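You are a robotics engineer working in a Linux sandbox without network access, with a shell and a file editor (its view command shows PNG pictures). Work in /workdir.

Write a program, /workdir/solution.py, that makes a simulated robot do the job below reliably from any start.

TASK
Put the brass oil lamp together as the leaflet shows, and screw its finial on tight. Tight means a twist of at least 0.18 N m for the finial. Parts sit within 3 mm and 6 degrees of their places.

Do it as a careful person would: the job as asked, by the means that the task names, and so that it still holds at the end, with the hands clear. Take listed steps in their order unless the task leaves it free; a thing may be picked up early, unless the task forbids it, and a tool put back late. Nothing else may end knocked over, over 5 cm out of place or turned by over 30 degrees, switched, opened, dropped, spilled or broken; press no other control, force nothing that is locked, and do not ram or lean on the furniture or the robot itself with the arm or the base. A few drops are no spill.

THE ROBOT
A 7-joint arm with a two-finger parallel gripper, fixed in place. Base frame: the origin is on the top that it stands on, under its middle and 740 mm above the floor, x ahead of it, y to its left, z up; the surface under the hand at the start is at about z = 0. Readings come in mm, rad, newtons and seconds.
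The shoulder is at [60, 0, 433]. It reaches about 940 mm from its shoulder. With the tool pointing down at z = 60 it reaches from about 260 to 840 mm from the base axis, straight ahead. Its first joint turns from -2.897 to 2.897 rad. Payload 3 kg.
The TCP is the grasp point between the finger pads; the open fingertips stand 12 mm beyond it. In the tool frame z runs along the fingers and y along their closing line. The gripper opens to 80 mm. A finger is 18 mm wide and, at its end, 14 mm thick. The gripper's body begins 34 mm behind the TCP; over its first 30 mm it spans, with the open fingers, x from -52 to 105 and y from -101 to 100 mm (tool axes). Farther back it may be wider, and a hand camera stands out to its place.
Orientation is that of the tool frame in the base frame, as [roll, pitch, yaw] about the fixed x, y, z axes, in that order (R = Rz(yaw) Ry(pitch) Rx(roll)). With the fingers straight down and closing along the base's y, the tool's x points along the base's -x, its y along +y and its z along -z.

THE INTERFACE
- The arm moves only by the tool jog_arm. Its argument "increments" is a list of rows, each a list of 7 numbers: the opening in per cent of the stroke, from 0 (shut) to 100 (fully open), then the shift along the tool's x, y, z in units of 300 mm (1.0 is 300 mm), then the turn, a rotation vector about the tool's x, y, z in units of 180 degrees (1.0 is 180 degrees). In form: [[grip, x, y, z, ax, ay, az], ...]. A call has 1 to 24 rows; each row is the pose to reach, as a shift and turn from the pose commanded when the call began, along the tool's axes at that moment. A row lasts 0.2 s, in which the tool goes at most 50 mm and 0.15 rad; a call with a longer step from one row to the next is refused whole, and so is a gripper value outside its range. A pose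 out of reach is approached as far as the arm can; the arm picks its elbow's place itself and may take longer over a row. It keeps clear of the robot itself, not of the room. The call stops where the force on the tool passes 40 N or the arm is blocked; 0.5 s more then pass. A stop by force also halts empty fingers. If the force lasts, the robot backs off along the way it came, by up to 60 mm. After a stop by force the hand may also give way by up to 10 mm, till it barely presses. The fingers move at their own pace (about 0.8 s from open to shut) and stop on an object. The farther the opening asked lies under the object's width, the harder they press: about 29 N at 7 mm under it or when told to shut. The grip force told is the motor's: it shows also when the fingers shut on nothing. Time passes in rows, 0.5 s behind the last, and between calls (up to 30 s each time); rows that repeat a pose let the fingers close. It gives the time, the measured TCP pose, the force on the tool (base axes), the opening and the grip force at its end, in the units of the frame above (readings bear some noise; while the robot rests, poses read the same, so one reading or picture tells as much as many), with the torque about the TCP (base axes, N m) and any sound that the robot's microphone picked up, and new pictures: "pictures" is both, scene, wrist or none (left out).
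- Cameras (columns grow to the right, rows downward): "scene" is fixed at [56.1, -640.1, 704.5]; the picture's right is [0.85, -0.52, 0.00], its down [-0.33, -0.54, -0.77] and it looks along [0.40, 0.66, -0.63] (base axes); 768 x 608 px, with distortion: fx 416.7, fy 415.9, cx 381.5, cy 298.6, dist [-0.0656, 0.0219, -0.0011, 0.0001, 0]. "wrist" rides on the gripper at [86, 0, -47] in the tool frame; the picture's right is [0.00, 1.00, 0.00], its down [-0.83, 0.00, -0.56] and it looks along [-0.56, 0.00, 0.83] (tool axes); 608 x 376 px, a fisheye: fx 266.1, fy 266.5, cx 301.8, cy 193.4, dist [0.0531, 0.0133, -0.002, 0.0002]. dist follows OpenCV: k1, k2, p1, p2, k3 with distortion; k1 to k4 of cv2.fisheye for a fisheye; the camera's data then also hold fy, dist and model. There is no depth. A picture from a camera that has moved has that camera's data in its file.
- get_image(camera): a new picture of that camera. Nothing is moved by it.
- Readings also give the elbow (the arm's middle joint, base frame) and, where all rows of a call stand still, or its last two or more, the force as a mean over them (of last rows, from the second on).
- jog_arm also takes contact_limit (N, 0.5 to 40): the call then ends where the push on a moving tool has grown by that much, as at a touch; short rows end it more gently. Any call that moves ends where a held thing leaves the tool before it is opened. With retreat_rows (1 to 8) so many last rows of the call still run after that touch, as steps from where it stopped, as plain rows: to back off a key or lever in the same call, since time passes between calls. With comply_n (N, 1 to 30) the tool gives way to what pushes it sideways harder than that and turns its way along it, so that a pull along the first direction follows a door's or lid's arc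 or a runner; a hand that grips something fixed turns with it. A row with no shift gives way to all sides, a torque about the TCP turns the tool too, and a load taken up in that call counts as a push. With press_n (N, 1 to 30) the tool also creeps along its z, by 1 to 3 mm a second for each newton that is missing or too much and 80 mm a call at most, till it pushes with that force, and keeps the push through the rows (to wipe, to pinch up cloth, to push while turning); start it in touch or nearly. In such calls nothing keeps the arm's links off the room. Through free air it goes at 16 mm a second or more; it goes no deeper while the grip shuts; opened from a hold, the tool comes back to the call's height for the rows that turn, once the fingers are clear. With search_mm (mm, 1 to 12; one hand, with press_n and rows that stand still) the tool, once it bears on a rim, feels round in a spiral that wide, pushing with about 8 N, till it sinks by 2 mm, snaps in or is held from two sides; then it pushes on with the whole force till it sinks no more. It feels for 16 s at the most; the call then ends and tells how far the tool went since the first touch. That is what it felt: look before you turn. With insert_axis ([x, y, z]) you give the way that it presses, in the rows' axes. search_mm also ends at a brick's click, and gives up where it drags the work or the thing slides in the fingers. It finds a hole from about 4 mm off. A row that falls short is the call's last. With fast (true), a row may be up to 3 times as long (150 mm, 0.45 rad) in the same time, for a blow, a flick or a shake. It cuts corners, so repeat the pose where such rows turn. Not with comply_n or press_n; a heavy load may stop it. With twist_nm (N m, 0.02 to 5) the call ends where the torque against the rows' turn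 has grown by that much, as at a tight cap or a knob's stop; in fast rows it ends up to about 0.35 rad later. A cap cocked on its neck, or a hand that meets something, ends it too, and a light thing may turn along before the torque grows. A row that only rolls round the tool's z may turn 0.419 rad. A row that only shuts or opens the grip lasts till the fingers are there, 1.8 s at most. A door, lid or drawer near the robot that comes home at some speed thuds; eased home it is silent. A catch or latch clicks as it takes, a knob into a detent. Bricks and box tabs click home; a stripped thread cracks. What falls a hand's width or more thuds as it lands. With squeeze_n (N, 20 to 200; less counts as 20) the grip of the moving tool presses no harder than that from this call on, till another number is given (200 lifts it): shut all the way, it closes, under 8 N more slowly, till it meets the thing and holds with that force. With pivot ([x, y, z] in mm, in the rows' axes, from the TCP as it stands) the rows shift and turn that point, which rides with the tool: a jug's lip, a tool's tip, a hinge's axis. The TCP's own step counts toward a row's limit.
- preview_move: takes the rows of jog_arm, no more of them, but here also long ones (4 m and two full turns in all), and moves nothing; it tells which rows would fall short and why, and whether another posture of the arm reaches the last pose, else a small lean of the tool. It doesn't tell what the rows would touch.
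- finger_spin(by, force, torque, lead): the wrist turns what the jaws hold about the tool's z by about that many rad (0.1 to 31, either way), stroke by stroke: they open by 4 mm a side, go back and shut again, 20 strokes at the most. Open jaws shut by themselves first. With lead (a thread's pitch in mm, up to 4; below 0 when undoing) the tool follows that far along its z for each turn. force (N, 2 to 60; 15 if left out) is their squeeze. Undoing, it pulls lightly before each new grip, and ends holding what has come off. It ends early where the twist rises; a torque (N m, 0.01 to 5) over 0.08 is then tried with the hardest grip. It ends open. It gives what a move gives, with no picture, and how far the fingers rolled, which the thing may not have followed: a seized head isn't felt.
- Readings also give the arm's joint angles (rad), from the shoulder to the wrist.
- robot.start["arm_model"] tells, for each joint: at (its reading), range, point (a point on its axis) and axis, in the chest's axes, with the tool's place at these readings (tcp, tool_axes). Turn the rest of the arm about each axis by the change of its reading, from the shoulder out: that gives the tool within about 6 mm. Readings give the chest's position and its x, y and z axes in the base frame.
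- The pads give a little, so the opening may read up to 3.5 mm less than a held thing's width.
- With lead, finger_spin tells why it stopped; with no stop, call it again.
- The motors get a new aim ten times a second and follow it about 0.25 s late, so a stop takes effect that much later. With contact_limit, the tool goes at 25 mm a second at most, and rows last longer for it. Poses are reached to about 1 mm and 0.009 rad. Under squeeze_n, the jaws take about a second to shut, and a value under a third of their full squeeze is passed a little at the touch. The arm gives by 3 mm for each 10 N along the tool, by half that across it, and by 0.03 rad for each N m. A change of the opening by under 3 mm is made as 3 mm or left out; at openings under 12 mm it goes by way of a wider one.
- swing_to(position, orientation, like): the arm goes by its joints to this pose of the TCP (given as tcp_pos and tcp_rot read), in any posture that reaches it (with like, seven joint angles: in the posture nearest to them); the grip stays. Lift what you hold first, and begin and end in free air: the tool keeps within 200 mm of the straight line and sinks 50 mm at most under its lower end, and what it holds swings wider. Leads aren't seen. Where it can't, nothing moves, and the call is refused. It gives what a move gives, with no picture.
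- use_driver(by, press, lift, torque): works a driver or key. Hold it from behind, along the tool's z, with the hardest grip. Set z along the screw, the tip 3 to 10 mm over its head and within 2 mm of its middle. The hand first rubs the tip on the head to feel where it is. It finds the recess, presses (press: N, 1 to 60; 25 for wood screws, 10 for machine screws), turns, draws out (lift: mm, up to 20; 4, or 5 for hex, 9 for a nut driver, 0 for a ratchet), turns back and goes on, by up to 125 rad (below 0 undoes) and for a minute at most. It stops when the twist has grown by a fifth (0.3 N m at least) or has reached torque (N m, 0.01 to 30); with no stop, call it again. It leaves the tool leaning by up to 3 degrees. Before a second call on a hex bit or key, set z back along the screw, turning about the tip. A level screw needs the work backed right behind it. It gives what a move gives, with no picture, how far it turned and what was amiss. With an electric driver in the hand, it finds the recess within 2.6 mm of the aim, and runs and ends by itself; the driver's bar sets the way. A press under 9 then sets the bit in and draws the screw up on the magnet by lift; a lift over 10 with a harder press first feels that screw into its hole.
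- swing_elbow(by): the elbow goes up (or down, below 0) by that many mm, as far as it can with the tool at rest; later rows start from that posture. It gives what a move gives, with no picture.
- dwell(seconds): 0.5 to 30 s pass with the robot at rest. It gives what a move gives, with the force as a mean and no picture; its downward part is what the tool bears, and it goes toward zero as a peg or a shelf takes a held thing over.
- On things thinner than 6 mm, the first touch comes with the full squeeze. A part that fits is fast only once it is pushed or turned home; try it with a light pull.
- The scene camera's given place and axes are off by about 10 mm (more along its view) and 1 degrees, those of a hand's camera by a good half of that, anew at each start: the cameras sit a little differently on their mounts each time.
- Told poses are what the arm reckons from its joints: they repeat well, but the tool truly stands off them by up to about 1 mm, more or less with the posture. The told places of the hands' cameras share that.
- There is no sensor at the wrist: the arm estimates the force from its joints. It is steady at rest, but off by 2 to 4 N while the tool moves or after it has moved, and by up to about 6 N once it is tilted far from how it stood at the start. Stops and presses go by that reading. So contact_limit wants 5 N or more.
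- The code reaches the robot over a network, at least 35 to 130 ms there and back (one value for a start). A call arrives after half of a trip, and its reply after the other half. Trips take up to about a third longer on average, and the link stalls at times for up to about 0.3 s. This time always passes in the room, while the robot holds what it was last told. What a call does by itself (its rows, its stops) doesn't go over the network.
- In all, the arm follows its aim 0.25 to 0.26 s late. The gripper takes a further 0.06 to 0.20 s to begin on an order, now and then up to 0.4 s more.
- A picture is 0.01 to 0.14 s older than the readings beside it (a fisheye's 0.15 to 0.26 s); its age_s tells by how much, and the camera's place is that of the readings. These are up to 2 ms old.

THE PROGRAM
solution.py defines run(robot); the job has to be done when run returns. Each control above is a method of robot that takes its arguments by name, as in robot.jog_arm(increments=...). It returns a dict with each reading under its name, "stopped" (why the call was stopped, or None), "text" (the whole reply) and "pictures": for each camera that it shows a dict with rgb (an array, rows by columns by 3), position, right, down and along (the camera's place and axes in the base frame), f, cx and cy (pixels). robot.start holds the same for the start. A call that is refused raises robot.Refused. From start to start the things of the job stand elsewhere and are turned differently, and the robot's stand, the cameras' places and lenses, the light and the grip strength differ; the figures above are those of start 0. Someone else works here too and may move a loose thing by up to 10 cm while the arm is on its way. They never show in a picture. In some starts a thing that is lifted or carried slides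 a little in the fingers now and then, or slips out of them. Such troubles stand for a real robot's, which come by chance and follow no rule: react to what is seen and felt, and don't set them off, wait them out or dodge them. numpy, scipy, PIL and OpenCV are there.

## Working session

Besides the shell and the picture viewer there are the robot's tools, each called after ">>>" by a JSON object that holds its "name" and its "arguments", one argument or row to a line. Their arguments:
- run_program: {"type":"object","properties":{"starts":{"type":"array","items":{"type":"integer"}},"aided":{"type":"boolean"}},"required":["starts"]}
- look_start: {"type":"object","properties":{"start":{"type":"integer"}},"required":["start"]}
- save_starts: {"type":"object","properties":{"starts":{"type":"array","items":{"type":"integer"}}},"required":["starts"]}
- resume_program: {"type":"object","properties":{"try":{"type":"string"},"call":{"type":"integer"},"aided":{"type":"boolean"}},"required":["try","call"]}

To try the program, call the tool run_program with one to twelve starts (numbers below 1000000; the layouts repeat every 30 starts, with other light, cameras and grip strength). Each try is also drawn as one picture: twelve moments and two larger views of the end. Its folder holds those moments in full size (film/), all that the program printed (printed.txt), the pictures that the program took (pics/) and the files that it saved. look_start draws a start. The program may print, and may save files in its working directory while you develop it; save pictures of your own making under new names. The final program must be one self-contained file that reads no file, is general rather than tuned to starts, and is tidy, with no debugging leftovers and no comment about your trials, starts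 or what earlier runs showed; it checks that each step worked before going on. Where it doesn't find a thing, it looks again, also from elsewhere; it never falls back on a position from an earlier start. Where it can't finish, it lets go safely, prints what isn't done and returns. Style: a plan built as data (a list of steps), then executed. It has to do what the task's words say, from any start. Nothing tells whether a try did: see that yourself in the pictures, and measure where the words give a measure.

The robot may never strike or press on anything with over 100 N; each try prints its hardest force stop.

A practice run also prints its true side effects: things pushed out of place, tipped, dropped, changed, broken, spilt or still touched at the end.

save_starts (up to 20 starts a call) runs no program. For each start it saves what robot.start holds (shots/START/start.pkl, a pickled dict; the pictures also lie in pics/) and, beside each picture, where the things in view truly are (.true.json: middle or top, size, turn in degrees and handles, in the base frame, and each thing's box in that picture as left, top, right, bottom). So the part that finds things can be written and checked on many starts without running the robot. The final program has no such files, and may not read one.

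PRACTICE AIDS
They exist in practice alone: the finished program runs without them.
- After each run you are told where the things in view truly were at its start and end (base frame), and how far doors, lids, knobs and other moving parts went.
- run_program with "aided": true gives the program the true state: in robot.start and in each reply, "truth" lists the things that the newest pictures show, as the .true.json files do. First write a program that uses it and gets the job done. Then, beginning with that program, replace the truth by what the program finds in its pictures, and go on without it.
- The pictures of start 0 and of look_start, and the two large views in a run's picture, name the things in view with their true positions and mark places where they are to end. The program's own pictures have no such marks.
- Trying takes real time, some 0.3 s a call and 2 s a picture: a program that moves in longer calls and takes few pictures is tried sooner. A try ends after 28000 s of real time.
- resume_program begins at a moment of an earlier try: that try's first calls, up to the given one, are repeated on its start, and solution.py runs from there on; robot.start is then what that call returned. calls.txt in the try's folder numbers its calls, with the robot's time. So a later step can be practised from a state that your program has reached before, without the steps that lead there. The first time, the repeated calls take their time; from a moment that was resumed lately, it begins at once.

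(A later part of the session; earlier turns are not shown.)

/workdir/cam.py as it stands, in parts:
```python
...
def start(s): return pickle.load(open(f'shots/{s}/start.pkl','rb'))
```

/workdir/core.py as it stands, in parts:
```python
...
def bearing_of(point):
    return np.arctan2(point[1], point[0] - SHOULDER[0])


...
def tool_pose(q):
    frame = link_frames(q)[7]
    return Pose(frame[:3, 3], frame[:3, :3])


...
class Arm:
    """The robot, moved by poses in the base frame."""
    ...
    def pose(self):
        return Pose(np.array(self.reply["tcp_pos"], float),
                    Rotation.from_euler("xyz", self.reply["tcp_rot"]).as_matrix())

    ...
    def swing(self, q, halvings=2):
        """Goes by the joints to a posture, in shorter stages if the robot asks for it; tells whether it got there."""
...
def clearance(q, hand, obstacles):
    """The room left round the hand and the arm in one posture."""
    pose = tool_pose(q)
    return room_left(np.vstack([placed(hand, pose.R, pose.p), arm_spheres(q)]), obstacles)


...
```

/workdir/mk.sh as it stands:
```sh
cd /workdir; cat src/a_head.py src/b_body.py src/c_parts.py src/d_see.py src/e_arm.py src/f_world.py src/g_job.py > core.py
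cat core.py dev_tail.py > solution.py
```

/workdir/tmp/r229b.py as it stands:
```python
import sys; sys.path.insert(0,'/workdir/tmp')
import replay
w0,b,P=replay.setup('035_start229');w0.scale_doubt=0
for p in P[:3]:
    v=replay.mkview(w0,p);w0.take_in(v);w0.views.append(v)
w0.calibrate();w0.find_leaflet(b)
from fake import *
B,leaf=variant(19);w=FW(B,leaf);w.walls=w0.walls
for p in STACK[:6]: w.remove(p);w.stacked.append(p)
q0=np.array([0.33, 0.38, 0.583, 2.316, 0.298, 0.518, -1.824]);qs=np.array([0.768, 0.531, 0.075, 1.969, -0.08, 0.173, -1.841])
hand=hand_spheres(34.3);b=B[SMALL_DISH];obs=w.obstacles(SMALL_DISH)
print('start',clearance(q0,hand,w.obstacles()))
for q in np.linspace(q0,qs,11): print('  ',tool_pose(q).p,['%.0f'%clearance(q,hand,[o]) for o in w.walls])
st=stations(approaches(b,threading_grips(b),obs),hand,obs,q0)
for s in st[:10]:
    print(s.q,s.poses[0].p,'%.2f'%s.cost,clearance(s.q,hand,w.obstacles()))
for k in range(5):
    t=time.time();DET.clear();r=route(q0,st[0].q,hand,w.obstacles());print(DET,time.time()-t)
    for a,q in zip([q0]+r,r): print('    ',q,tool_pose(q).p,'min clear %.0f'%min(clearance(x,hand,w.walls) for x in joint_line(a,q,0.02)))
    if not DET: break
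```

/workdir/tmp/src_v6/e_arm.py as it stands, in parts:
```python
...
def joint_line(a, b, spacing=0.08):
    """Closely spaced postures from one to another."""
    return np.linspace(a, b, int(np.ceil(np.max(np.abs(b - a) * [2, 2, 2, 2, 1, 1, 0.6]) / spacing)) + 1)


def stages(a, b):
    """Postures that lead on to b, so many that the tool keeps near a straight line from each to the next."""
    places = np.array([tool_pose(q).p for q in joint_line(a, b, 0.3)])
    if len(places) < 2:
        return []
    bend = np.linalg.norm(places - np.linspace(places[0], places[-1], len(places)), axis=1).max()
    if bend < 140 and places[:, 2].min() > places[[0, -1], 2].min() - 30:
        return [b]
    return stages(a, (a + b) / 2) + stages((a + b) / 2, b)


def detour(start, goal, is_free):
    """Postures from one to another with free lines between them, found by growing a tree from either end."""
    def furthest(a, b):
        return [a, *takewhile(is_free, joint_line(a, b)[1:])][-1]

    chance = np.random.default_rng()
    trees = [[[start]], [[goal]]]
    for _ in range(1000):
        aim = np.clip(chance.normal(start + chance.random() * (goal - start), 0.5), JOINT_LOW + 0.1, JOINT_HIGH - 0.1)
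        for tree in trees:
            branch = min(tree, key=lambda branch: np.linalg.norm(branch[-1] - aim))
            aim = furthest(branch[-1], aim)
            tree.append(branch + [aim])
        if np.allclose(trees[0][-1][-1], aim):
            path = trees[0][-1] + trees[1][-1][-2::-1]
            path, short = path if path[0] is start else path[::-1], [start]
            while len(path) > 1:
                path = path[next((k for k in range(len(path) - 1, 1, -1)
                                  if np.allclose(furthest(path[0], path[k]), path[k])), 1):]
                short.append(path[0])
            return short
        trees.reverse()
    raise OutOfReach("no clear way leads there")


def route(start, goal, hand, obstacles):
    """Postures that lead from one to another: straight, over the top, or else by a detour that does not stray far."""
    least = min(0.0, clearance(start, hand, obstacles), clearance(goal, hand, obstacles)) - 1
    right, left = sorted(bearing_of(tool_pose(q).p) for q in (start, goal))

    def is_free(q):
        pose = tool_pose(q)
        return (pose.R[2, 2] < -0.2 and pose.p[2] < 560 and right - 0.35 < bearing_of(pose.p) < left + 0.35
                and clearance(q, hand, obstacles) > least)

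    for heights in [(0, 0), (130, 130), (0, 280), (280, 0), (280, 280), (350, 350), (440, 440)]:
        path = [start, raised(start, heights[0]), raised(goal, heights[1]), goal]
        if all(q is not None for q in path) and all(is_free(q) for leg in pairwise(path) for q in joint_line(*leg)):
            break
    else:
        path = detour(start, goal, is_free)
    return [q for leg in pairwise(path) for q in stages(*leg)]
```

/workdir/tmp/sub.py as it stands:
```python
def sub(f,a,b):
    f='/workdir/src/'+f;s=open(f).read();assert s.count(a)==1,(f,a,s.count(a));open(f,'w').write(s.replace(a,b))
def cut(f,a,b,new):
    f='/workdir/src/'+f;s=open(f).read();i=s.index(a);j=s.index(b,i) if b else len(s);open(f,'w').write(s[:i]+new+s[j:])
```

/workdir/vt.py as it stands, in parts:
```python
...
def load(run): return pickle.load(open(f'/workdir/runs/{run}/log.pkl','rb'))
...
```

```bash
cd /workdir && grep -h "swing off" runs/0[23]*/trace.txt | cut -c20-130 | awk '{print}' | head -70; grep -h "refused" runs/0[23]*/trace.txt | cut -c8-300 | sort | uniq -c | sort -rn | head; cat >> tmp/r229b.py <<'EOF'
print()
for s in np.arange(1,3.1,.15):
    q=q0+s*(qs-q0);print('%.2f'%s,q,tool_pose(q).p,['%.0f'%clearance(q,hand,[o]) for o in w.walls])
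EOF
OMP_NUM_THREADS=1 python3 tmp/r229b.py | tail -15
```

```text
f True [-0.7  0.1  0.6  2.5  0.6  0.8  0.8] [-0.6  0.1  0.5  2.5  0.6  0.8  0.8]
f True [ 0.  -0.  -0.   2.5 -0.   1.4 -0. ] [ 0.3 -0.  -0.4  2.5 -0.   1.4 -0. ]
f True [-1.2  0.   0.7  2.5  0.5  1.3  0.4] [-0.8  0.   0.3  2.5  0.5  1.3  0.4]
f True [ 1.9  0.6 -0.7  2.8  0.1 -0.2  1.1] [ 1.9  0.5 -0.7  2.8  0.3 -0.2  1. ]
f True [-0.3  0.   0.5  2.5  0.3  0.9 -2.5] [-0.   0.   0.2  2.5  0.3  0.9 -2.5]
f True [-0.4  0.   0.4  2.5  0.3  1.  -2.6] [ 0.   0.   0.   2.5  0.3  1.  -2.6]
f True [-0.4  0.   0.4  2.5  0.3  1.  -2.6] [-0.2  0.   0.2  2.5  0.3  1.  -2.6]
f True [-0.   0.  -0.1  2.4 -0.   1.1 -0.1] [ 0.3  0.  -0.4  2.4 -0.   1.1 -0.1]
f True [-1.3  0.   0.   2.5  0.   1.1  0. ] [-1.6  0.   0.3  2.5 -0.   1.1  0. ]
f True [-1.6  0.   0.1  2.6  0.1  0.9 -2.9] [-1.3  0.  -0.2  2.6  0.1  0.9 -2.9]
f True [-1.5  0.1  0.6  2.5  0.6  0.8  0.8] [-1.3  0.1  0.5  2.5  0.6  0.8  0.8]
f True [-0.5  0.1  0.6  2.5  0.5  0.9  0.6] [-0.3  0.1  0.4  2.5  0.5  0.9  0.6]
f True [-0.4  0.   0.5  2.5  0.3  1.  -2.6] [-0.2  0.   0.2  2.5  0.3  1.  -2.6]
f True [-0.4  0.   0.5  2.5  0.3  1.  -2.6] [-0.2  0.   0.2  2.5  0.3  1.  -2.6]
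f True [-1.5 -0.1  1.1  2.5  0.7  1.  -2.5] [-1.4 -0.1  0.9  2.5  0.6  1.  -2.5]
f True [ 1.   0.7 -0.9  2.8  0.  -0.1  1.4] [ 1.   0.7 -0.8  2.8  0.4 -0.1  1.1]
f True [ 0.9  0.1  0.1  2.8 -0.2 -0.1  0.4] [ 0.9  0.1  0.2  2.8  0.  -0.1  0.3]
f False [0.7 0.2 0.  2.3 0.  1.3 0. ] [ 1.2  0.8 -0.   1.6  0.   1.5 -0. ]
f True [ 0.5  0.   0.1  2.4  0.1  1.  -2.9] [ 0.3  0.   0.3  2.4  0.1  1.  -2.9]
f True [-1.3  0.   0.   2.5  0.   1.1  0. ] [-1.5  0.   0.3  2.5 -0.   1.1  0. ]
f True [-1.6 -0.   0.1  2.6  0.1  0.9 -2.9] [-1.3  0.  -0.2  2.6  0.1  0.9 -2.9]
f True [ 1.9 -0.1 -0.8  2.6 -0.5  1.4 -0.3] [ 1.7 -0.1 -0.7  2.6 -0.5  1.4 -0.3]
f True [-1.1 -0.1  0.8  2.6  0.5  0.9 -2.4] [-1.  -0.1  0.6  2.6  0.5  0.9 -2.4]
f True [-0.7  0.1  0.4  2.4  0.3  1.  -2.5] [-0.4  0.1  0.2  2.4  0.3  1.  -2.5]
f True [ 1.3 -0.   0.   2.6  0.   0.6 -2.4] [ 1.  -0.   0.2  2.6  0.   0.6 -2.4]
f False [ 2.   0.3 -0.7  2.5  0.5  0.7  1.8] [ 2.7  0.7 -1.3  2.5  1.   0.8  2.1]
f False [ 2.   0.3 -0.6  2.5  0.5  0.7  1.4] [ 2.6  0.6 -1.3  2.5  1.   0.8  2. ]
f False [ 1.9  0.3 -0.6  2.5  0.5  0.7  1. ] [ 2.6  0.6 -1.3  2.5  0.9  0.8  2. ]
f False [ 1.9  0.3 -0.6  2.5  0.5  0.7  0.6] [ 2.6  0.5 -1.2  2.5  0.8  0.8  1.8]
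f False [ 1.9  0.3 -0.6  2.5  0.4  0.7  0.2] [ 2.5  0.5 -1.2  2.5  0.8  0.8  1.6]
f True [ 0.3 -0.   0.2  2.9 -0.4  1.4 -0.3] [ 0.5 -0.  -0.1  2.9 -0.4  1.4 -0.3]
f True [ 0.5  0.   0.1  2.4  0.1  1.  -2.9] [ 0.7  0.  -0.1  2.4  0.1  1.  -2.9]
f True [ 0.9  0.   0.2  2.4  0.1  1.  -2.9] [ 0.7  0.   0.4  2.4  0.1  1.  -2.9]
f True [-1.  -0.   0.6  2.5  0.4  0.9 -2.4] [-0.7 -0.   0.3  2.5  0.4  0.9 -2.4]
f True [-1.  -0.   0.6  2.5  0.4  0.9 -2.4] [-0.7 -0.   0.3  2.5  0.4  0.9 -2.4]
f True [ 1.1 -0.   0.1  2.5  0.   0.6 -1.4] [ 0.9 -0.   0.2  2.5  0.   0.6 -1.4]
f True [ 1.1  0.1  0.1  2.5 -0.   0.5 -1.4] [ 0.9  0.1  0.2  2.5 -0.   0.5 -1.4]
f False [ 1.2  0.7 -0.2  1.4  0.1 -0.3 -2.5] [ 0.8  0.5  0.1  1.9 -0.1  0.2 -1.7]
f False [-0.5 -0.1  1.   2.6  0.   0.9  0.1] [-0.5  0.6  0.8  2.3  0.2  0.7  0.8]
f True [ 0.6 -0.  -0.3  2.3 -0.2  1.2 -0.4] [ 0.8 -0.1 -0.5  2.3 -0.2  1.2 -0.4]
f True [-0.4  0.1  0.4  2.4  0.3  0.9 -2.3] [-0.3  0.1  0.3  2.4  0.4  0.9 -2.3]
f True [ 0.3 -0.  -0.   2.6 -0.   0.6 -0.9] [ 0.1 -0.   0.2  2.6  0.   0.6 -0.9]
f True [ 0.3 -0.   0.   2.6 -0.   0.6 -1.6] [ 0.1 -0.   0.2  2.6  0.   0.6 -1.6]
f True [ 0.3 -0.  -0.   2.6 -0.   0.6 -0.2] [ 0.1 -0.   0.2  2.6  0.   0.6 -0.2]
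f True [-0.9  0.   0.6  2.6  0.5  0.9  0.6] [-0.7  0.   0.4  2.5  0.5  0.9  0.6]
f True [-0.8 -0.   0.5  2.5  0.3  0.9 -2.6] [-0.3  0.   0.1  2.5  0.3  0.9 -2.6]
f True [-0.6 -0.   0.7  2.5  0.4  1.3  0.3] [-0.1 -0.   0.1  2.5  0.4  1.3  0.3]
f True [-0.6  0.1  0.6  2.4  0.4  0.9 -2.3] [-0.4  0.1  0.4  2.4  0.4  0.9 -2.3]
f False [ 0.9  0.4 -0.4  2.1 -0.2  1.3 -0.4] [ 1.2  0.7 -0.5  1.9 -0.2  1.1 -0.7]
f True [ 0.7  0.  -0.1  2.5 -0.   1.4 -0. ] [ 0.5  0.   0.1  2.5 -0.   1.4 -0. ]
f True [-0.4  0.1  0.2  2.4  0.2  1.  -2.8] [-0.2  0.1 -0.   2.4  0.2  1.  -2.8]
f True [ 1.   0.  -0.   2.8  1.   0.3  0.5] [0.8 0.  0.2 2.8 1.  0.3 0.5]
f True [ 0.2  0.6  0.4  2.5 -0.  -0.2 -0.6] [ 0.2  0.6  0.4  2.5  0.1 -0.2 -0.7]
f True [ 1.3 -0.   0.   2.6  0.   0.6 -2.4] [ 1.  -0.   0.2  2.6  0.   0.6 -2.4]
f True [ 1.3 -0.   0.   2.6  0.   0.6 -1. ] [ 1.1 -0.   0.2  2.6  0.   0.6 -1. ]
f True [ 1.3 -0.   0.   2.6  0.   0.6  0. ] [ 0.7 -0.   0.5  2.6  0.   0.6  0. ]
f True [ 1.3 -0.   0.   2.6  0.   0.6  0.7] [ 0.7 -0.   0.6  2.6  0.   0.6  0.7]
f True [ 1.9  1.  -0.5  1.8  0.1 -0.3 -2.6] [ 1.9  1.  -0.5  1.8 -0.  -0.3 -2.4]
f True [-0.5 -0.   0.9  2.6  0.7  0.5 -1.6] [-0.3 -0.   0.7  2.6  0.7  0.5 -1.6]
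f True [ 0.3 -0.  -0.   2.6 -0.   0.6 -0.2] [ 0.1 -0.   0.2  2.6  0.   0.6 -0.2]
f True [ 0.3 -0.   0.   2.6 -0.   0.6 -1.1] [ 0.1 -0.   0.2  2.6  0.   0.6 -1.1]
f True [ 0.3 -0.   0.   2.6 -0.   0.6  0.5] [ 0.1 -0.   0.2  2.6  0.   0.6  0.5]
f True [ 0.3 -0.   0.   2.6 -0.   0.6 -3. ] [-0.  -0.   0.3  2.6  0.   0.6 -3. ]
f True [-0.6  0.1  0.5  2.4  0.2  1.3  0.3] [-0.4  0.1  0.3  2.4  0.3  1.3  0.3]
f True [ 0.9  0.   0.2  2.4  0.1  1.  -2.9] [ 1.1  0.  -0.1  2.4  0.1  1.  -2.9]
f True [ 0.9  0.   0.2  2.4  0.1  1.  -2.9] [ 1.1  0.   0.   2.4  0.1  1.  -2.9]
f True [-0.9  0.   0.6  2.6  0.5  0.9  0.6] [-0.7  0.   0.4  2.6  0.5  0.9  0.6]
f True [-0.8  0.   0.5  2.5  0.3  0.9 -2.6] [-0.5  0.   0.3  2.5  0.3  0.9 -2.6]
f False [-1.5  0.6 -0.4  2.2  0.1  0.4 -1.6] [-1.5  0.6 -0.4  2.3  0.1  0.4 -1.7]
f True [-0.6 -0.   0.7  2.5  0.4  1.3  0.3] [-0.1 -0.   0.1  2.5  0.4  1.3  0.3]
     38   ! refused swing_to was refused: it found no way there; nothing moved
      9   X visit Failure swing_to was refused: it found no way there; nothing moved
      9   X travel Failure swing_to was refused: it found no way there; nothing moved
      2   X travel OutOfReach swing_to was refused: it found no way there; nothing moved
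      2   X sight Failure swing_to was refused: it found no way there; nothing moved
      2   X enter Failure swing_to was refused: it found no way there; nothing moved
      1   X take Failure swing_to was refused: it found no way there; nothing moved
1.00 [ 0.77  0.53  0.07  1.97 -0.08  0.17 -1.84] [522.64 524.36 261.45] ['-12', '18', '-30']
1.15 [ 0.83  0.55 -0.    1.92 -0.14  0.12 -1.84] [539.95 540.09 277.98] ['-16', '6', '-42']
1.30 [ 0.9   0.58 -0.08  1.86 -0.19  0.07 -1.85] [553.65 557.11 296.91] ['-10', '-2', '-50']
1.45 [ 0.97  0.6  -0.15  1.81 -0.25  0.02 -1.85] [563.23 575.51 318.08] ['9', '-5', '-53']
1.60 [ 1.03  0.62 -0.23  1.76 -0.31 -0.03 -1.85] [568.19 595.29 341.24] ['22', '-4', '-52']
1.75 [ 1.1   0.64 -0.31  1.71 -0.36 -0.09 -1.85] [568.09 616.35 366.06] ['44', '2', '-46']
1.90 [ 1.16  0.67 -0.38  1.66 -0.42 -0.14 -1.86] [562.53 638.48 392.11] ['69', '13', '-35']
2.05 [ 1.23  0.69 -0.46  1.6  -0.48 -0.19 -1.86] [551.22 661.38 418.91] ['96', '31', '-17']
2.20 [ 1.29  0.71 -0.53  1.55 -0.53 -0.24 -1.86] [533.97 684.62 445.92] ['125', '41', '-7']
2.35 [ 1.36  0.73 -0.61  1.5  -0.59 -0.29 -1.86] [510.72 707.7  472.6 ] ['145', '54', '6']
2.50 [ 1.42  0.76 -0.69  1.45 -0.65 -0.34 -1.87] [481.56 730.04 498.37] ['158', '75', '27']
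2.65 [ 1.49  0.78 -0.76  1.4  -0.7  -0.4  -1.87] [446.75 751.02 522.7 ] ['174', '102', '54']
2.80 [ 1.56  0.8  -0.84  1.34 -0.76 -0.45 -1.87] [406.7  770.   545.11] ['193', '136', '88']
2.95 [ 1.62  0.83 -0.92  1.29 -0.82 -0.5  -1.87] [361.96 786.37 565.16] ['214', '176', '128']
3.10 [ 1.69  0.85 -0.99  1.24 -0.87 -0.55 -1.88] [313.24 799.56 582.54] ['238', '217', '169']
```

```bash
cd /workdir && grep -l "False \[ 1.2  0.7 -0.2" runs/*/trace.txt; grep -h -B6 -A3 "False \[ 1.2  0.7 -0.2" runs/*/trace.txt | cut -c1-220; echo; grep -h -B5 "False \[-0.5 -0.1  1. \|False \[ 0.9  0.4 -0.4" runs/*/trace.txt | cut -c1-220;  cat >> tmp/r229b.py <<'EOF'
print()
for q in np.linspace(q0,[1.2,0.7,-0.2,1.4,0.1,-0.3,-2.5],11): print(q,tool_pose(q).p,Rotation.from_matrix(tool_pose(q).R).as_euler('xyz'),['%.0f'%clearance(q,hand,[o]) for o in w.walls])
EOF
OMP_NUM_THREADS=1 python3 tmp/r229b.py | tail -11
```

```text
runs/032_start19/trace.txt
 303.8 enter [  0.1   0.4 200.1]
 315.1   pic 35 is_seated>sits_at tcp [344.5 435.7 216. ] gap 79.8
 315.1     height ball -1.0 [ -1. 328. 382.] [280.0, 495.0, 152.0]
 315.1 sits_at ball True real 470 q [ 0.3  0.4  0.6  2.3  0.3  0.5 -1.8]
 317.7   ! detour 3
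 326.1   ! swing_to thread>fetch>take>visit>travel tcp [529.  537.3 275.6] gap 33.9 F [-1.9, -0.7, -3.4] the force on the tool passed its limit at 48 N (the readings are from after the stop); the commanded pose is n  
 326.1   ! swing off False [ 1.2  0.7 -0.2  1.4  0.1 -0.3 -2.5] [ 0.8  0.5  0.1  1.9 -0.1  0.2 -1.7]
 326.1   X travel Failure the arm does not get where it should
 326.1   X visit Failure the arm does not get where it should
 326.1   X take Failure the arm does not get where it should

 393.4   pic 43 thread>fetch>take tcp [453.8 229.5  17. ] gap 28.8
 393.4     close cone moved [0.4 0.2 0. ] lean 0 n 67 bore 1 res 0.26 err [0.7 0.1 0. ] tilt 0
 396.3 take cone threading_grips True q [-0.5  0.7  0.8  2.3  0.3  0.6  0.8] tilt 0.72 gap 28.8 N 43.7
 396.3   ! detour 3
 398.1   ! swing_to thread>enter>sight>visit>travel tcp [450.7 227.2 155.1] gap 28.8 F [-1.1, 0.1, -1.0] the force on the tool passed its limit at 40 N (the readings are from after the stop); the commanded pose is n  
 398.1   ! swing off False [-0.5 -0.1  1.   2.6  0.   0.9  0.1] [-0.5  0.6  0.8  2.3  0.2  0.7  0.8]
--
 198.0     close spool moved [0.  0.6 0. ] lean 0 n 47 bore 1 res 0.33 err [-0.3  0.4  0. ] tilt 0
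 202.6   pic 23 thread>fetch>take tcp [594.7 296.7  16.8] gap 23.2
 202.6     close spool moved [ 0.2 -0.1 -0. ] lean 0 n 49 bore 1 res 0.42 err [-0.1  0.3 -1. ] tilt 0
 205.5 take spool threading_grips True q [ 1.3  1.  -0.6  1.7 -0.2  0.8 -1. ] tilt 0.73 gap 23.2 N 39.9
 207.3   ! swing_to thread>enter>sight>visit>travel tcp [539.9 259.  168. ] gap 0.0 F [4.3, -5.0, 5.0] the held thing left the tool; the commanded pose is now the measured one thud 
 207.3   ! swing off False [ 0.9  0.4 -0.4  2.1 -0.2  1.3 -0.4] [ 1.2  0.7 -0.5  1.9 -0.2  1.1 -0.7]
[ 0.33  0.38  0.58  2.32  0.3   0.52 -1.82] [350.66 436.87 208.85] [-3.14  0.35 -0.7 ] ['59', '155', '107']
[ 0.42  0.41  0.5   2.22  0.28  0.44 -1.89] [389.04 471.21 223.97] [-2.99  0.3  -0.6 ] ['34', '131', '83']
[ 0.5   0.44  0.43  2.13  0.26  0.35 -1.96] [425.09 504.15 242.78] [-2.85  0.22 -0.51] ['14', '97', '49']
[ 0.59  0.48  0.35  2.04  0.24  0.27 -2.03] [457.83 536.01 265.63] [-2.72  0.13 -0.43] ['15', '67', '19']
[ 0.68  0.51  0.27  1.95  0.22  0.19 -2.09] [486.15 567.11 292.85] [-2.6   0.01 -0.37] ['36', '43', '-5']
[ 0.76  0.54  0.19  1.86  0.2   0.11 -2.16] [508.81 597.76 324.66] [-2.5  -0.12 -0.31] ['28', '27', '-21']
[ 0.85  0.57  0.11  1.77  0.18  0.03 -2.23] [524.48 628.19 361.14] [-2.4  -0.27 -0.27] ['42', '20', '-28']
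[ 0.94  0.6   0.03  1.67  0.16 -0.05 -2.3 ] [531.79 658.42 402.13] [-2.3  -0.43 -0.24] ['67', '21', '-27']
[ 1.03  0.64 -0.04  1.58  0.14 -0.14 -2.36] [529.39 688.25 447.21] [-2.2  -0.59 -0.23] ['105', '33', '-15']
[ 1.11  0.67 -0.12  1.49  0.12 -0.22 -2.43] [516.06 717.18 495.63] [-2.09 -0.76 -0.23] ['151', '57', '9']
[ 1.2  0.7 -0.2  1.4  0.1 -0.3 -2.5] [490.77 744.38 546.37] [-1.94 -0.94 -0.28] ['194', '76', '28']
```

```bash
cd /workdir && cp core.py solution.py && cat >> solution.py <<'EOF'

def run(robot):
    np.set_printoptions(precision=2,suppress=True,linewidth=200)
    a=Arm(robot);a.opening=34.3;q0=a.joints;g=np.array([1.2,0.7,-0.2,1.4,0.1,-0.3,-2.5])
    def go(q):
        t=a.reply['time']
        try: ok=a.swing(q,0)
        except Failure as e: ok=str(e)
        print(ok,q,a.joints,a.pose.p,'%.1fs'%(a.reply['time']-t),a.reply['stopped']);return ok
    for q in np.linspace(q0,g,7)[1:]: go(q)
    d=np.array([1.0,0,0,0,0,0,0])
    go(g+d);go(q0+d);print('long');go(g+d);print(a.reply['text']);go(q0+d)
    for g2 in ([1.2,0.7,-0.2,1.4,0.1,-0.15,-2.5],[1.2,0.7,-0.2,1.4,0.1,0.0,-2.5],[1.2,0.7,-0.2,1.4,0.1,0.2,-2.5],[1.2,0.7,-0.2,1.4,0.1,-0.45,-2.5]):
        go(np.array(g2)+d);go(q0+d)
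EOF
```

```text
(no output)
```

>>> {"name": "resume_program", "arguments": {
  "try": "035_start229",
  "call": 189,
  "aided": true
}}

```text
start 229: the program ran to its end; ended at 416 s after 18 calls; force stops 0; side effects: none; picture: runs/039_start229/film.png
truly, at the start (base frame, mm): lamp foot middle [279.0, 494.0, 103.0], turned -138.0 degrees; bell piece middle [190.0, 369.0, 9.0], turned -107.0 degrees; vase piece middle [7.0, 757.0, 15.0], turned 130.0 degrees; disc piece middle [68.0, 460.0, 6.0], turned 21.0 degrees; spool piece middle [49.0, 565.0, 12.0], turned -86.0 degrees; large oil dish middle [301.0, 270.0, 13.0], turned 89.0 degrees; ball piece middle [112.0, 576.0, 10.0], turned -112.0 degrees; small oil dish middle [222.0, 774.0, 11.0], turned 31.0 degrees; cone piece middle [453.0, 230.0, 6.0], turned 106.0 degrees; finial middle [154.0, 469.0, 14.0], turned -85.0 degrees
truly, at the end (base frame, mm): lamp foot middle [279.0, 494.0, 103.0], turned -138.0 degrees; large oil dish middle [280.0, 494.0, 129.0], turned 74.0 degrees; ball piece middle [279.0, 495.0, 152.0], turned -151.0 degrees; small oil dish middle [222.0, 774.0, 11.0], turned 31.0 degrees; cone piece middle [453.0, 230.0, 6.0], turned 106.0 degrees; finial middle [154.0, 469.0, 14.0], turned -85.0 degrees
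.3 493.3 236.2] 1.0s None
True [ 0.62  0.49  0.32  2.01  0.23  0.25 -2.05] [ 0.58  0.49  0.36  2.01  0.18  0.24 -2.02] [468.1 546.4 274.5] 1.0s None
True [ 0.76  0.54  0.19  1.86  0.2   0.11 -2.16] [ 0.77  0.54  0.19  1.86  0.23  0.11 -2.19] [508.1 597.8 324.8] 1.1s None
True [ 0.91  0.59  0.06  1.71  0.17 -0.03 -2.27] [ 0.89  0.59  0.07  1.71  0.09 -0.03 -2.21] [530.2 648.2 387.8] 1.0s None
True [ 1.05  0.65 -0.07  1.55  0.13 -0.16 -2.39] [ 1.05  0.65 -0.1   1.55 -0.02 -0.16 -2.23] [526.3 698.2 462.9] 1.0s None
True [ 1.2  0.7 -0.2  1.4  0.1 -0.3 -2.5] [ 1.24  0.7  -0.3   1.4  -0.07 -0.29 -2.29] [490.7 743.9 546.3] 1.0s None
True [ 2.2  0.7 -0.2  1.4  0.1 -0.3 -2.5] [ 2.28  0.71 -0.38  1.4  -0.16 -0.29 -2.15] [-334.4  764.5  546.5] 2.3s None
True [ 1.33  0.38  0.58  2.32  0.3   0.52 -1.82] [ 1.35  0.37  0.56  2.32  0.32  0.52 -1.84] [-150.7  479.9  208.8] 2.4s None
long
True [ 2.2  0.7 -0.2  1.4  0.1 -0.3 -2.5] [ 2.07  0.71  0.12  1.32  0.62 -0.31 -3.18] [-333.9  764.   546.1] 2.8s None
time: 391.1
tcp_pos: [-333.9, 764.0, 546.1]
tcp_rot: [-1.941, -0.937, 0.723]
contact_force: [-2.0, -4.0, -0.5]
moment: [0.28, -0.13, -0.42]
finger_gap: 34.3
finger_force: 0.1
joint angles: [2.068, 0.712, 0.119, 1.323, 0.625, -0.312, -3.183]
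elbow: [-76.9, 231.2, 618.9]
chest position: [-0.0, -0.1, 433.0]
chest axes: [[1.0, 0.0001, 0.0], [-0.0001, 1.0, 0.0], [0.0, 0.0, 1.0]]
True [ 1.33  0.38  0.58  2.32  0.3   0.52 -1.82] [ 1.34  0.38  0.57  2.32  0.31  0.52 -1.84] [-150.2  479.9  208.4] 2.6s None
True [ 2.2   0.7  -0.2   1.4   0.1  -0.15 -2.5 ] [ 2.19  0.7  -0.21  1.4  -0.01 -0.14 -2.4 ] [-334.6  768.6  513.4] 2.4s None
True [ 1.33  0.38  0.58  2.32  0.3   0.52 -1.82] [ 1.35  0.37  0.56  2.32  0.31  0.52 -1.83] [-149.9  480.5  209.2] 2.2s None
True [ 2.2  0.7 -0.2  1.4  0.1  0.  -2.5] [ 2.17  0.69 -0.18  1.4  -0.02  0.01 -2.4 ] [-332.2  767.9  479.8] 2.3s None
True [ 1.33  0.38  0.58  2.32  0.3   0.52 -1.82] [ 1.35  0.37  0.56  2.32  0.31  0.52 -1.83] [-150.8  480.3  209.2] 2.2s None
True [ 2.2  0.7 -0.2  1.4  0.1  0.2 -2.5] [ 2.14  0.69 -0.13  1.4  -0.01  0.2  -2.43] [-326.9  759.9  435.8] 2.2s None
True [ 1.33  0.38  0.58  2.32  0.3   0.52 -1.82] [ 1.35  0.38  0.56  2.32  0.32  0.52 -1.84] [-150.   480.5  208.3] 2.3s None
True [ 2.2   0.7  -0.2   1.4   0.1  -0.45 -2.5 ] [ 1.48  0.76  0.8   1.17 -2.51  0.24 -0.53] [-331.2  756.1  579.3] 4.5s None
True [ 1.33  0.38  0.58  2.32  0.3   0.52 -1.82] [ 1.35  0.38  0.57  2.32  0.31  0.52 -1.83] [-150.6  481.1  209. ] 4.5s None
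```

```bash
cd /workdir && python3 -c "
import pickle
s=pickle.load(open('shots/229/start.pkl','rb'))
m=s['arm_model'];print(m if not isinstance(m,dict) else {k:(v if k!='joints' else [j['range'] for j in v]) for k,v in m.items()})" | cut -c1-900; cp core.py solution.py && cat >> solution.py <<'EOF'

def run(robot):
    np.set_printoptions(precision=2,suppress=True,linewidth=200)
    a=Arm(robot);a.opening=34.3;q0=a.joints;g=np.array([1.2,0.7,-0.2,1.4,0.1,-0.3,-2.5])
    out=open('exp.txt','w')
    def go(q,show=True):
        t=a.reply['time'];q=np.array(q,float)
        try: ok=a.swing(q,0)
        except Failure as e: ok='refused'
        if show: print(ok,q,a.joints-q,'%.1fs'%(a.reply['time']-t),a.reply['stopped'] or '',file=out,flush=True)
    for q in np.linspace(q0,g,7)[1:4]: go(q,0)
    go([1.3,0.3,0,2.0,0,0.3,-1],0)
    for base in ([1.6,0.4,0,2.0,0,0,-1],[1.8,0.5,-0.5,2.3,0.3,0,0.5],[1.3,0.5,0.5,2.3,-1.3,0,-1],[1.6,0.7,0,1.6,0.1,0,-2.5]):
        for q6 in (0,-0.15,-0.3,-0.37,-0.43,-0.5):
            q=np.array(base,float);q[5]=q6;go(q)
    for q4 in (2.7,2.8,2.88,2.95): go([1.6,0.1,0.3,q4,0.3,0.6,-1])
    for q7 in (-3,-3.3,-3.45,-3.58,1.5,1.8,1.9,2.0): go([1.6,0.3,0.3,2.2,0.3,0.6,q7])
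    for q5 in (1.3,2.3,2.6,2.8): go([1.6,0.3,0.,2.2,q5,0.2,-2])
EOF
```

```text
{'at': [2.25933, 0.19879, -0.22323, 2.0909, 0.05777, 0.85783, 2.00259], 'range': [[-2.86234, 2.86234], [-1.72788, 1.72788], [-2.86234, 2.86234], [0.10472, 3.03687], [-2.86234, 2.86234], [-0.57596, 3.12414], [-3.64774, 2.07694]], 'point': [[60.0, 0.0, 0.0], [60.0, 0.0, 0.0], [20.4, 48.2, 309.8], [-15.7, 120.7, 293.9], [-164.1, 431.4, 105.0], [-164.1, 431.4, 105.0], [-200.9, 511.3, -2.0]], 'axis': [[0.0, 0.0, 1.0], [-0.7721, -0.6355, 0.0], [-0.1254, 0.1524, 0.9803], [-0.8909, -0.4522, -0.0437], [-0.3165, 0.6869, -0.6542], [-0.9082, -0.4186, -0.0001], [0.0002, -0.0002, -1.0]], 'slides': [False, False, False, False, False, False, False], 'tcp': [-200.9, 511.3, -102.0], 'tool_axes': [[-1.0, 0.0, -0.0002], [0.0, 1.0, -0.0002], [0.0002, -0.0002, -1.0]]}
```

>>> {"name": "resume_program", "arguments": {
  "try": "035_start229",
  "call": 189,
  "aided": true
}}

```text
start 229: the program ran to its end; ended at 443 s after 44 calls; force stops 0; side effects: none; picture: runs/040_start229/film.png
truly, at the start (base frame, mm): lamp foot middle [279.0, 494.0, 103.0], turned -138.0 degrees; bell piece middle [190.0, 369.0, 9.0], turned -107.0 degrees; vase piece middle [7.0, 757.0, 15.0], turned 130.0 degrees; disc piece middle [68.0, 460.0, 6.0], turned 21.0 degrees; spool piece middle [49.0, 565.0, 12.0], turned -86.0 degrees; large oil dish middle [301.0, 270.0, 13.0], turned 89.0 degrees; ball piece middle [112.0, 576.0, 10.0], turned -112.0 degrees; small oil dish middle [222.0, 774.0, 11.0], turned 31.0 degrees; cone piece middle [453.0, 230.0, 6.0], turned 106.0 degrees; finial middle [154.0, 469.0, 14.0], turned -85.0 degrees
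truly, at the end (base frame, mm): lamp foot middle [279.0, 494.0, 103.0], turned -138.0 degrees; bell piece middle [280.0, 494.0, 41.0], turned -173.0 degrees; vase piece middle [280.0, 495.0, 65.0], turned 127.0 degrees; disc piece middle [279.0, 495.0, 86.0], turned -9.0 degrees; spool piece middle [279.0, 494.0, 104.0], turned -87.0 degrees; large oil dish middle [280.0, 494.0, 129.0], turned 74.0 degrees; ball piece middle [279.0, 495.0, 152.0], turned -151.0 degrees; small oil dish middle [222.0, 774.0, 11.0], turned 31.0 degrees; cone piece middle [453.0, 230.0, 6.0], turned 106.0 degrees; finial middle [154.0, 469.0, 14.0], turned -85.0 degrees
```

```bash
cd /workdir && cp core.py solution.py; cat runs/040_start229/exp.txt
```

```text
True [ 1.6  0.4  0.   2.   0.   0.  -1. ] [-0.02  0.    0.01  0.   -0.04 -0.    0.03] 1.6s 
True [ 1.6   0.4   0.    2.    0.   -0.15 -1.  ] [ 0.01  0.   -0.01 -0.   -0.04  0.01  0.04] 0.9s 
True [ 1.6  0.4  0.   2.   0.  -0.3 -1. ] [ 0.02  0.   -0.03  0.   -0.04 -0.    0.04] 1.0s 
True [ 1.6   0.4   0.    2.    0.   -0.37 -1.  ] [ 0.01  0.   -0.02 -0.   -0.04  0.    0.05] 0.9s 
True [ 1.6   0.4   0.    2.    0.   -0.43 -1.  ] [ 0.02 -0.   -0.03  0.   -0.04  0.    0.04] 0.8s 
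True [ 1.6  0.4  0.   2.   0.  -0.5 -1. ] [ 0.02  0.   -0.03  0.   -0.03 -0.    0.04] 0.9s 
True [ 1.8  0.5 -0.5  2.3  0.3  0.   0.5] [ 0.01  0.   -0.   -0.    0.04  0.01 -0.03] 2.8s 
True [ 1.8   0.5  -0.5   2.3   0.3  -0.15  0.5 ] [ 0.   -0.    0.01 -0.    0.04  0.01 -0.04] 1.0s 
True [ 1.8  0.5 -0.5  2.3  0.3 -0.3  0.5] [-0.    0.    0.01 -0.    0.05 -0.   -0.04] 1.0s 
True [ 1.8   0.5  -0.5   2.3   0.3  -0.37  0.5 ] [-0.01 -0.    0.02 -0.01  0.04  0.01 -0.04] 0.8s 
True [ 1.8   0.5  -0.5   2.3   0.3  -0.43  0.5 ] [-0.02 -0.    0.03 -0.    0.04 -0.   -0.04] 0.8s 
True [ 1.8  0.5 -0.5  2.3  0.3 -0.5  0.5] [-0.03 -0.01  0.04  0.    0.02 -0.01 -0.03] 0.9s 
True [ 1.3  0.5  0.5  2.3 -1.3  0.  -1. ] [-0.01  0.    0.02  0.    0.01  0.01 -0.  ] 3.0s 
True [ 1.3   0.5   0.5   2.3  -1.3  -0.15 -1.  ] [-0.04  0.01  0.04 -0.   -0.02  0.02  0.01] 0.9s 
True [ 1.3  0.5  0.5  2.3 -1.3 -0.3 -1. ] [ 0.02 -0.   -0.02 -0.   -0.   -0.01  0.01] 1.2s 
True [ 1.3   0.5   0.5   2.3  -1.3  -0.37 -1.  ] [-0.01  0.    0.01 -0.   -0.01  0.01  0.01] 0.8s 
True [ 1.3   0.5   0.5   2.3  -1.3  -0.43 -1.  ] [-0.02  0.01  0.02 -0.   -0.01  0.01 -0.  ] 0.9s 
True [ 1.3  0.5  0.5  2.3 -1.3 -0.5 -1. ] [-0.03  0.01  0.03  0.01  0.02  0.02 -0.02] 0.9s 
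True [ 1.6  0.7  0.   1.6  0.1  0.  -2.5] [-0.02  0.    0.01  0.   -0.08 -0.    0.07] 2.6s 
True [ 1.6   0.7   0.    1.6   0.1  -0.15 -2.5 ] [-0.01 -0.   -0.    0.   -0.1   0.01  0.09] 1.0s 
True [ 1.6  0.7  0.   1.6  0.1 -0.3 -2.5] [ 0.02 -0.   -0.05  0.   -0.08  0.01  0.11] 1.0s 
True [ 1.6   0.7   0.    1.6   0.1  -0.37 -2.5 ] [-0.02  0.    0.02 -0.    0.01  0.   -0.02] 0.8s 
True [ 1.6   0.7   0.    1.6   0.1  -0.43 -2.5 ] [-0.01  0.    0.02 -0.    0.01  0.01 -0.02] 0.9s 
True [ 1.6  0.7  0.   1.6  0.1 -0.5 -2.5] [-0.01  0.    0.01 -0.    0.   -0.   -0.01] 0.8s 
True [ 1.6  0.1  0.3  2.7  0.3  0.6 -1. ] [-0.03  0.    0.03  0.   -0.01 -0.    0.01] 2.7s 
True [ 1.6  0.1  0.3  2.8  0.3  0.6 -1. ] [-0.04 -0.    0.04  0.01 -0.01 -0.01  0.01] 1.0s 
True [ 1.6   0.1   0.3   2.88  0.3   0.6  -1.  ] [-0.05  0.    0.05  0.   -0.01  0.    0.01] 0.8s 
refused [ 1.6   0.1   0.3   2.95  0.3   0.6  -1.  ] [-0.05  0.    0.05 -0.07 -0.01  0.    0.01] 0.0s 
True [ 1.6  0.3  0.3  2.2  0.3  0.6 -3. ] [-0.08  0.01  0.08 -0.   -0.04  0.    0.03] 3.5s 
True [ 1.6  0.3  0.3  2.2  0.3  0.6 -3.3] [-0.06  0.01  0.06 -0.   -0.04 -0.    0.03] 1.2s 
True [ 1.6   0.3   0.3   2.2   0.3   0.6  -3.45] [-0.1   0.01  0.1   0.   -0.05 -0.01  0.03] 1.0s 
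True [ 1.6   0.3   0.3   2.2   0.3   0.6  -3.58] [-0.08  0.01  0.08 -0.   -0.04  0.    0.02] 0.9s 
True [1.6 0.3 0.3 2.2 0.3 0.6 1.5] [-0.02  0.    0.02  0.   -0.01 -0.01  0.01] 7.6s 
True [1.6 0.3 0.3 2.2 0.3 0.6 1.8] [ 0.02 -0.   -0.02 -0.    0.    0.    0.  ] 1.1s 
True [1.6 0.3 0.3 2.2 0.3 0.6 1.9] [ 0.03 -0.   -0.03  0.    0.02  0.   -0.01] 0.9s 
True [1.6 0.3 0.3 2.2 0.3 0.6 2. ] [ 0.04 -0.   -0.04 -0.    0.03  0.   -0.02] 0.9s 
True [ 1.6  0.3  0.   2.2  1.3  0.2 -2. ] [-0.1   0.    0.11  0.   -0.03 -0.03  0.01] 6.1s 
True [ 1.6  0.3  0.   2.2  2.3  0.2 -2. ] [-0.01  0.    0.01 -0.   -0.   -0.01 -0.  ] 2.1s 
True [ 1.6  0.3  0.   2.2  2.6  0.2 -2. ] [ 0.02  0.   -0.02  0.   -0.01  0.    0.02] 1.2s 
True [ 1.6  0.3  0.   2.2  2.8  0.2 -2. ] [ 0.05 -0.   -0.05  0.01 -0.03  0.01  0.04] 1.0s 
```

```bash
cd /workdir && python3 - <<'EOF'
import sys; sys.path.insert(0,'tmp')
from sub import *
cut('e_arm.py','def stages(a, b):','def detour(','''def stages(a, b, room):
    """Postures that lead on to b in swings that the robot takes.

    It strays from the line between two postures, the more the longer that is: with little room(q), stages are short.
    """
    shares = np.linspace(0, 1, 9)
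    line = a + shares[:, None] * (b - a)
    places = np.array([tool_pose(q).p for q in line])
    bend = np.linalg.norm(places - np.linspace(places[0], places[-1], len(line)), axis=1).max()
    strays = 280 * shares * (1 - shares) * np.max(np.abs(b - a) * [1, 1, 1, 1, 0.5, 0.5, 0.1])
    if (bend < 140 and places[:, 2].min() > places[[0, -1], 2].min() - 30
            and all(stray < 10 or stray < 10 + room(q) for q, stray in zip(line, strays))):
        return [] if np.array_equal(a, b) else [b]
    return stages(a, (a + b) / 2, room) + stages((a + b) / 2, b, room)


''')
sub('e_arm.py','''    def is_free(q):
        pose = tool_pose(q)
        return (pose.R[2, 2] < -0.2 and pose.p[2] < 560 and right - 0.35 < bearing_of(pose.p) < left + 0.35
                and clearance(q, hand, obstacles) > least)
''','''    def room(q):
        return clearance(q, hand, obstacles) - least

    def is_free(q):
        p, R = tool_pose(q)
        return R[2, 2] < -0.2 and p[2] < 560 and right - 0.35 < bearing_of(p) < left + 0.35 and room(q) > 0
''')
sub('e_arm.py','stages(*leg)]','stages(*leg, room)]')
EOF
sh mk.sh; grep -n "joint_line(" src/*; OMP_NUM_THREADS=1 timeout 560 python3 tmp/fake.py 0 2 6 10 14 17 19 22 23 27
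```

```text
src/e_arm.py:184:def joint_line(a, b, spacing=0.08):
src/e_arm.py:208:        return [a, *takewhile(is_free, joint_line(a, b)[1:])][-1]
src/e_arm.py:244:        if all(q is not None for q in path) and all(is_free(q) for leg in pairwise(path) for q in joint_line(*leg)):
0 ok fim swings 70 det  len 55 33s 
2 ok fim swings 97 det +++ len 69 25s 
6 ok fim fie fim swings 105 det  len 61 27s 
10 ok fim swings 113 det  len 43 31s 
14 ok fim swings 120 det  len 46 34s 
17 ok fim fim swings 97 det +++ len 64 49s 
19 ok fim swings 96 det +++ len 50 76s 
22 ok fim fie fim swings 103 det + len 51 96s 
23 ok fim fim swings 106 det ++++ len 70 60s 
27 ok fim swings 88 det ++ len 59 45s 
```

```bash
cd /workdir && python3 - <<'EOF'
import sys; sys.path.insert(0,'tmp')
from sub import *
sub('e_arm.py','def joint_line(a, b, spacing=0.08):','def joint_line(a, b):')
sub('e_arm.py','[2, 2, 2, 2, 1, 1, 0.6]) / spacing)) + 1)','[2, 2, 2, 2, 1, 1, 0.6]) / 0.08)) + 1)')
EOF
sh mk.sh; awk 'length>120{print FILENAME": "FNR": "length}' src/*; cp -r src tmp/src_v7; python3 -c "import solution"; rm -f trace.txt
```

```text
(no output)
```

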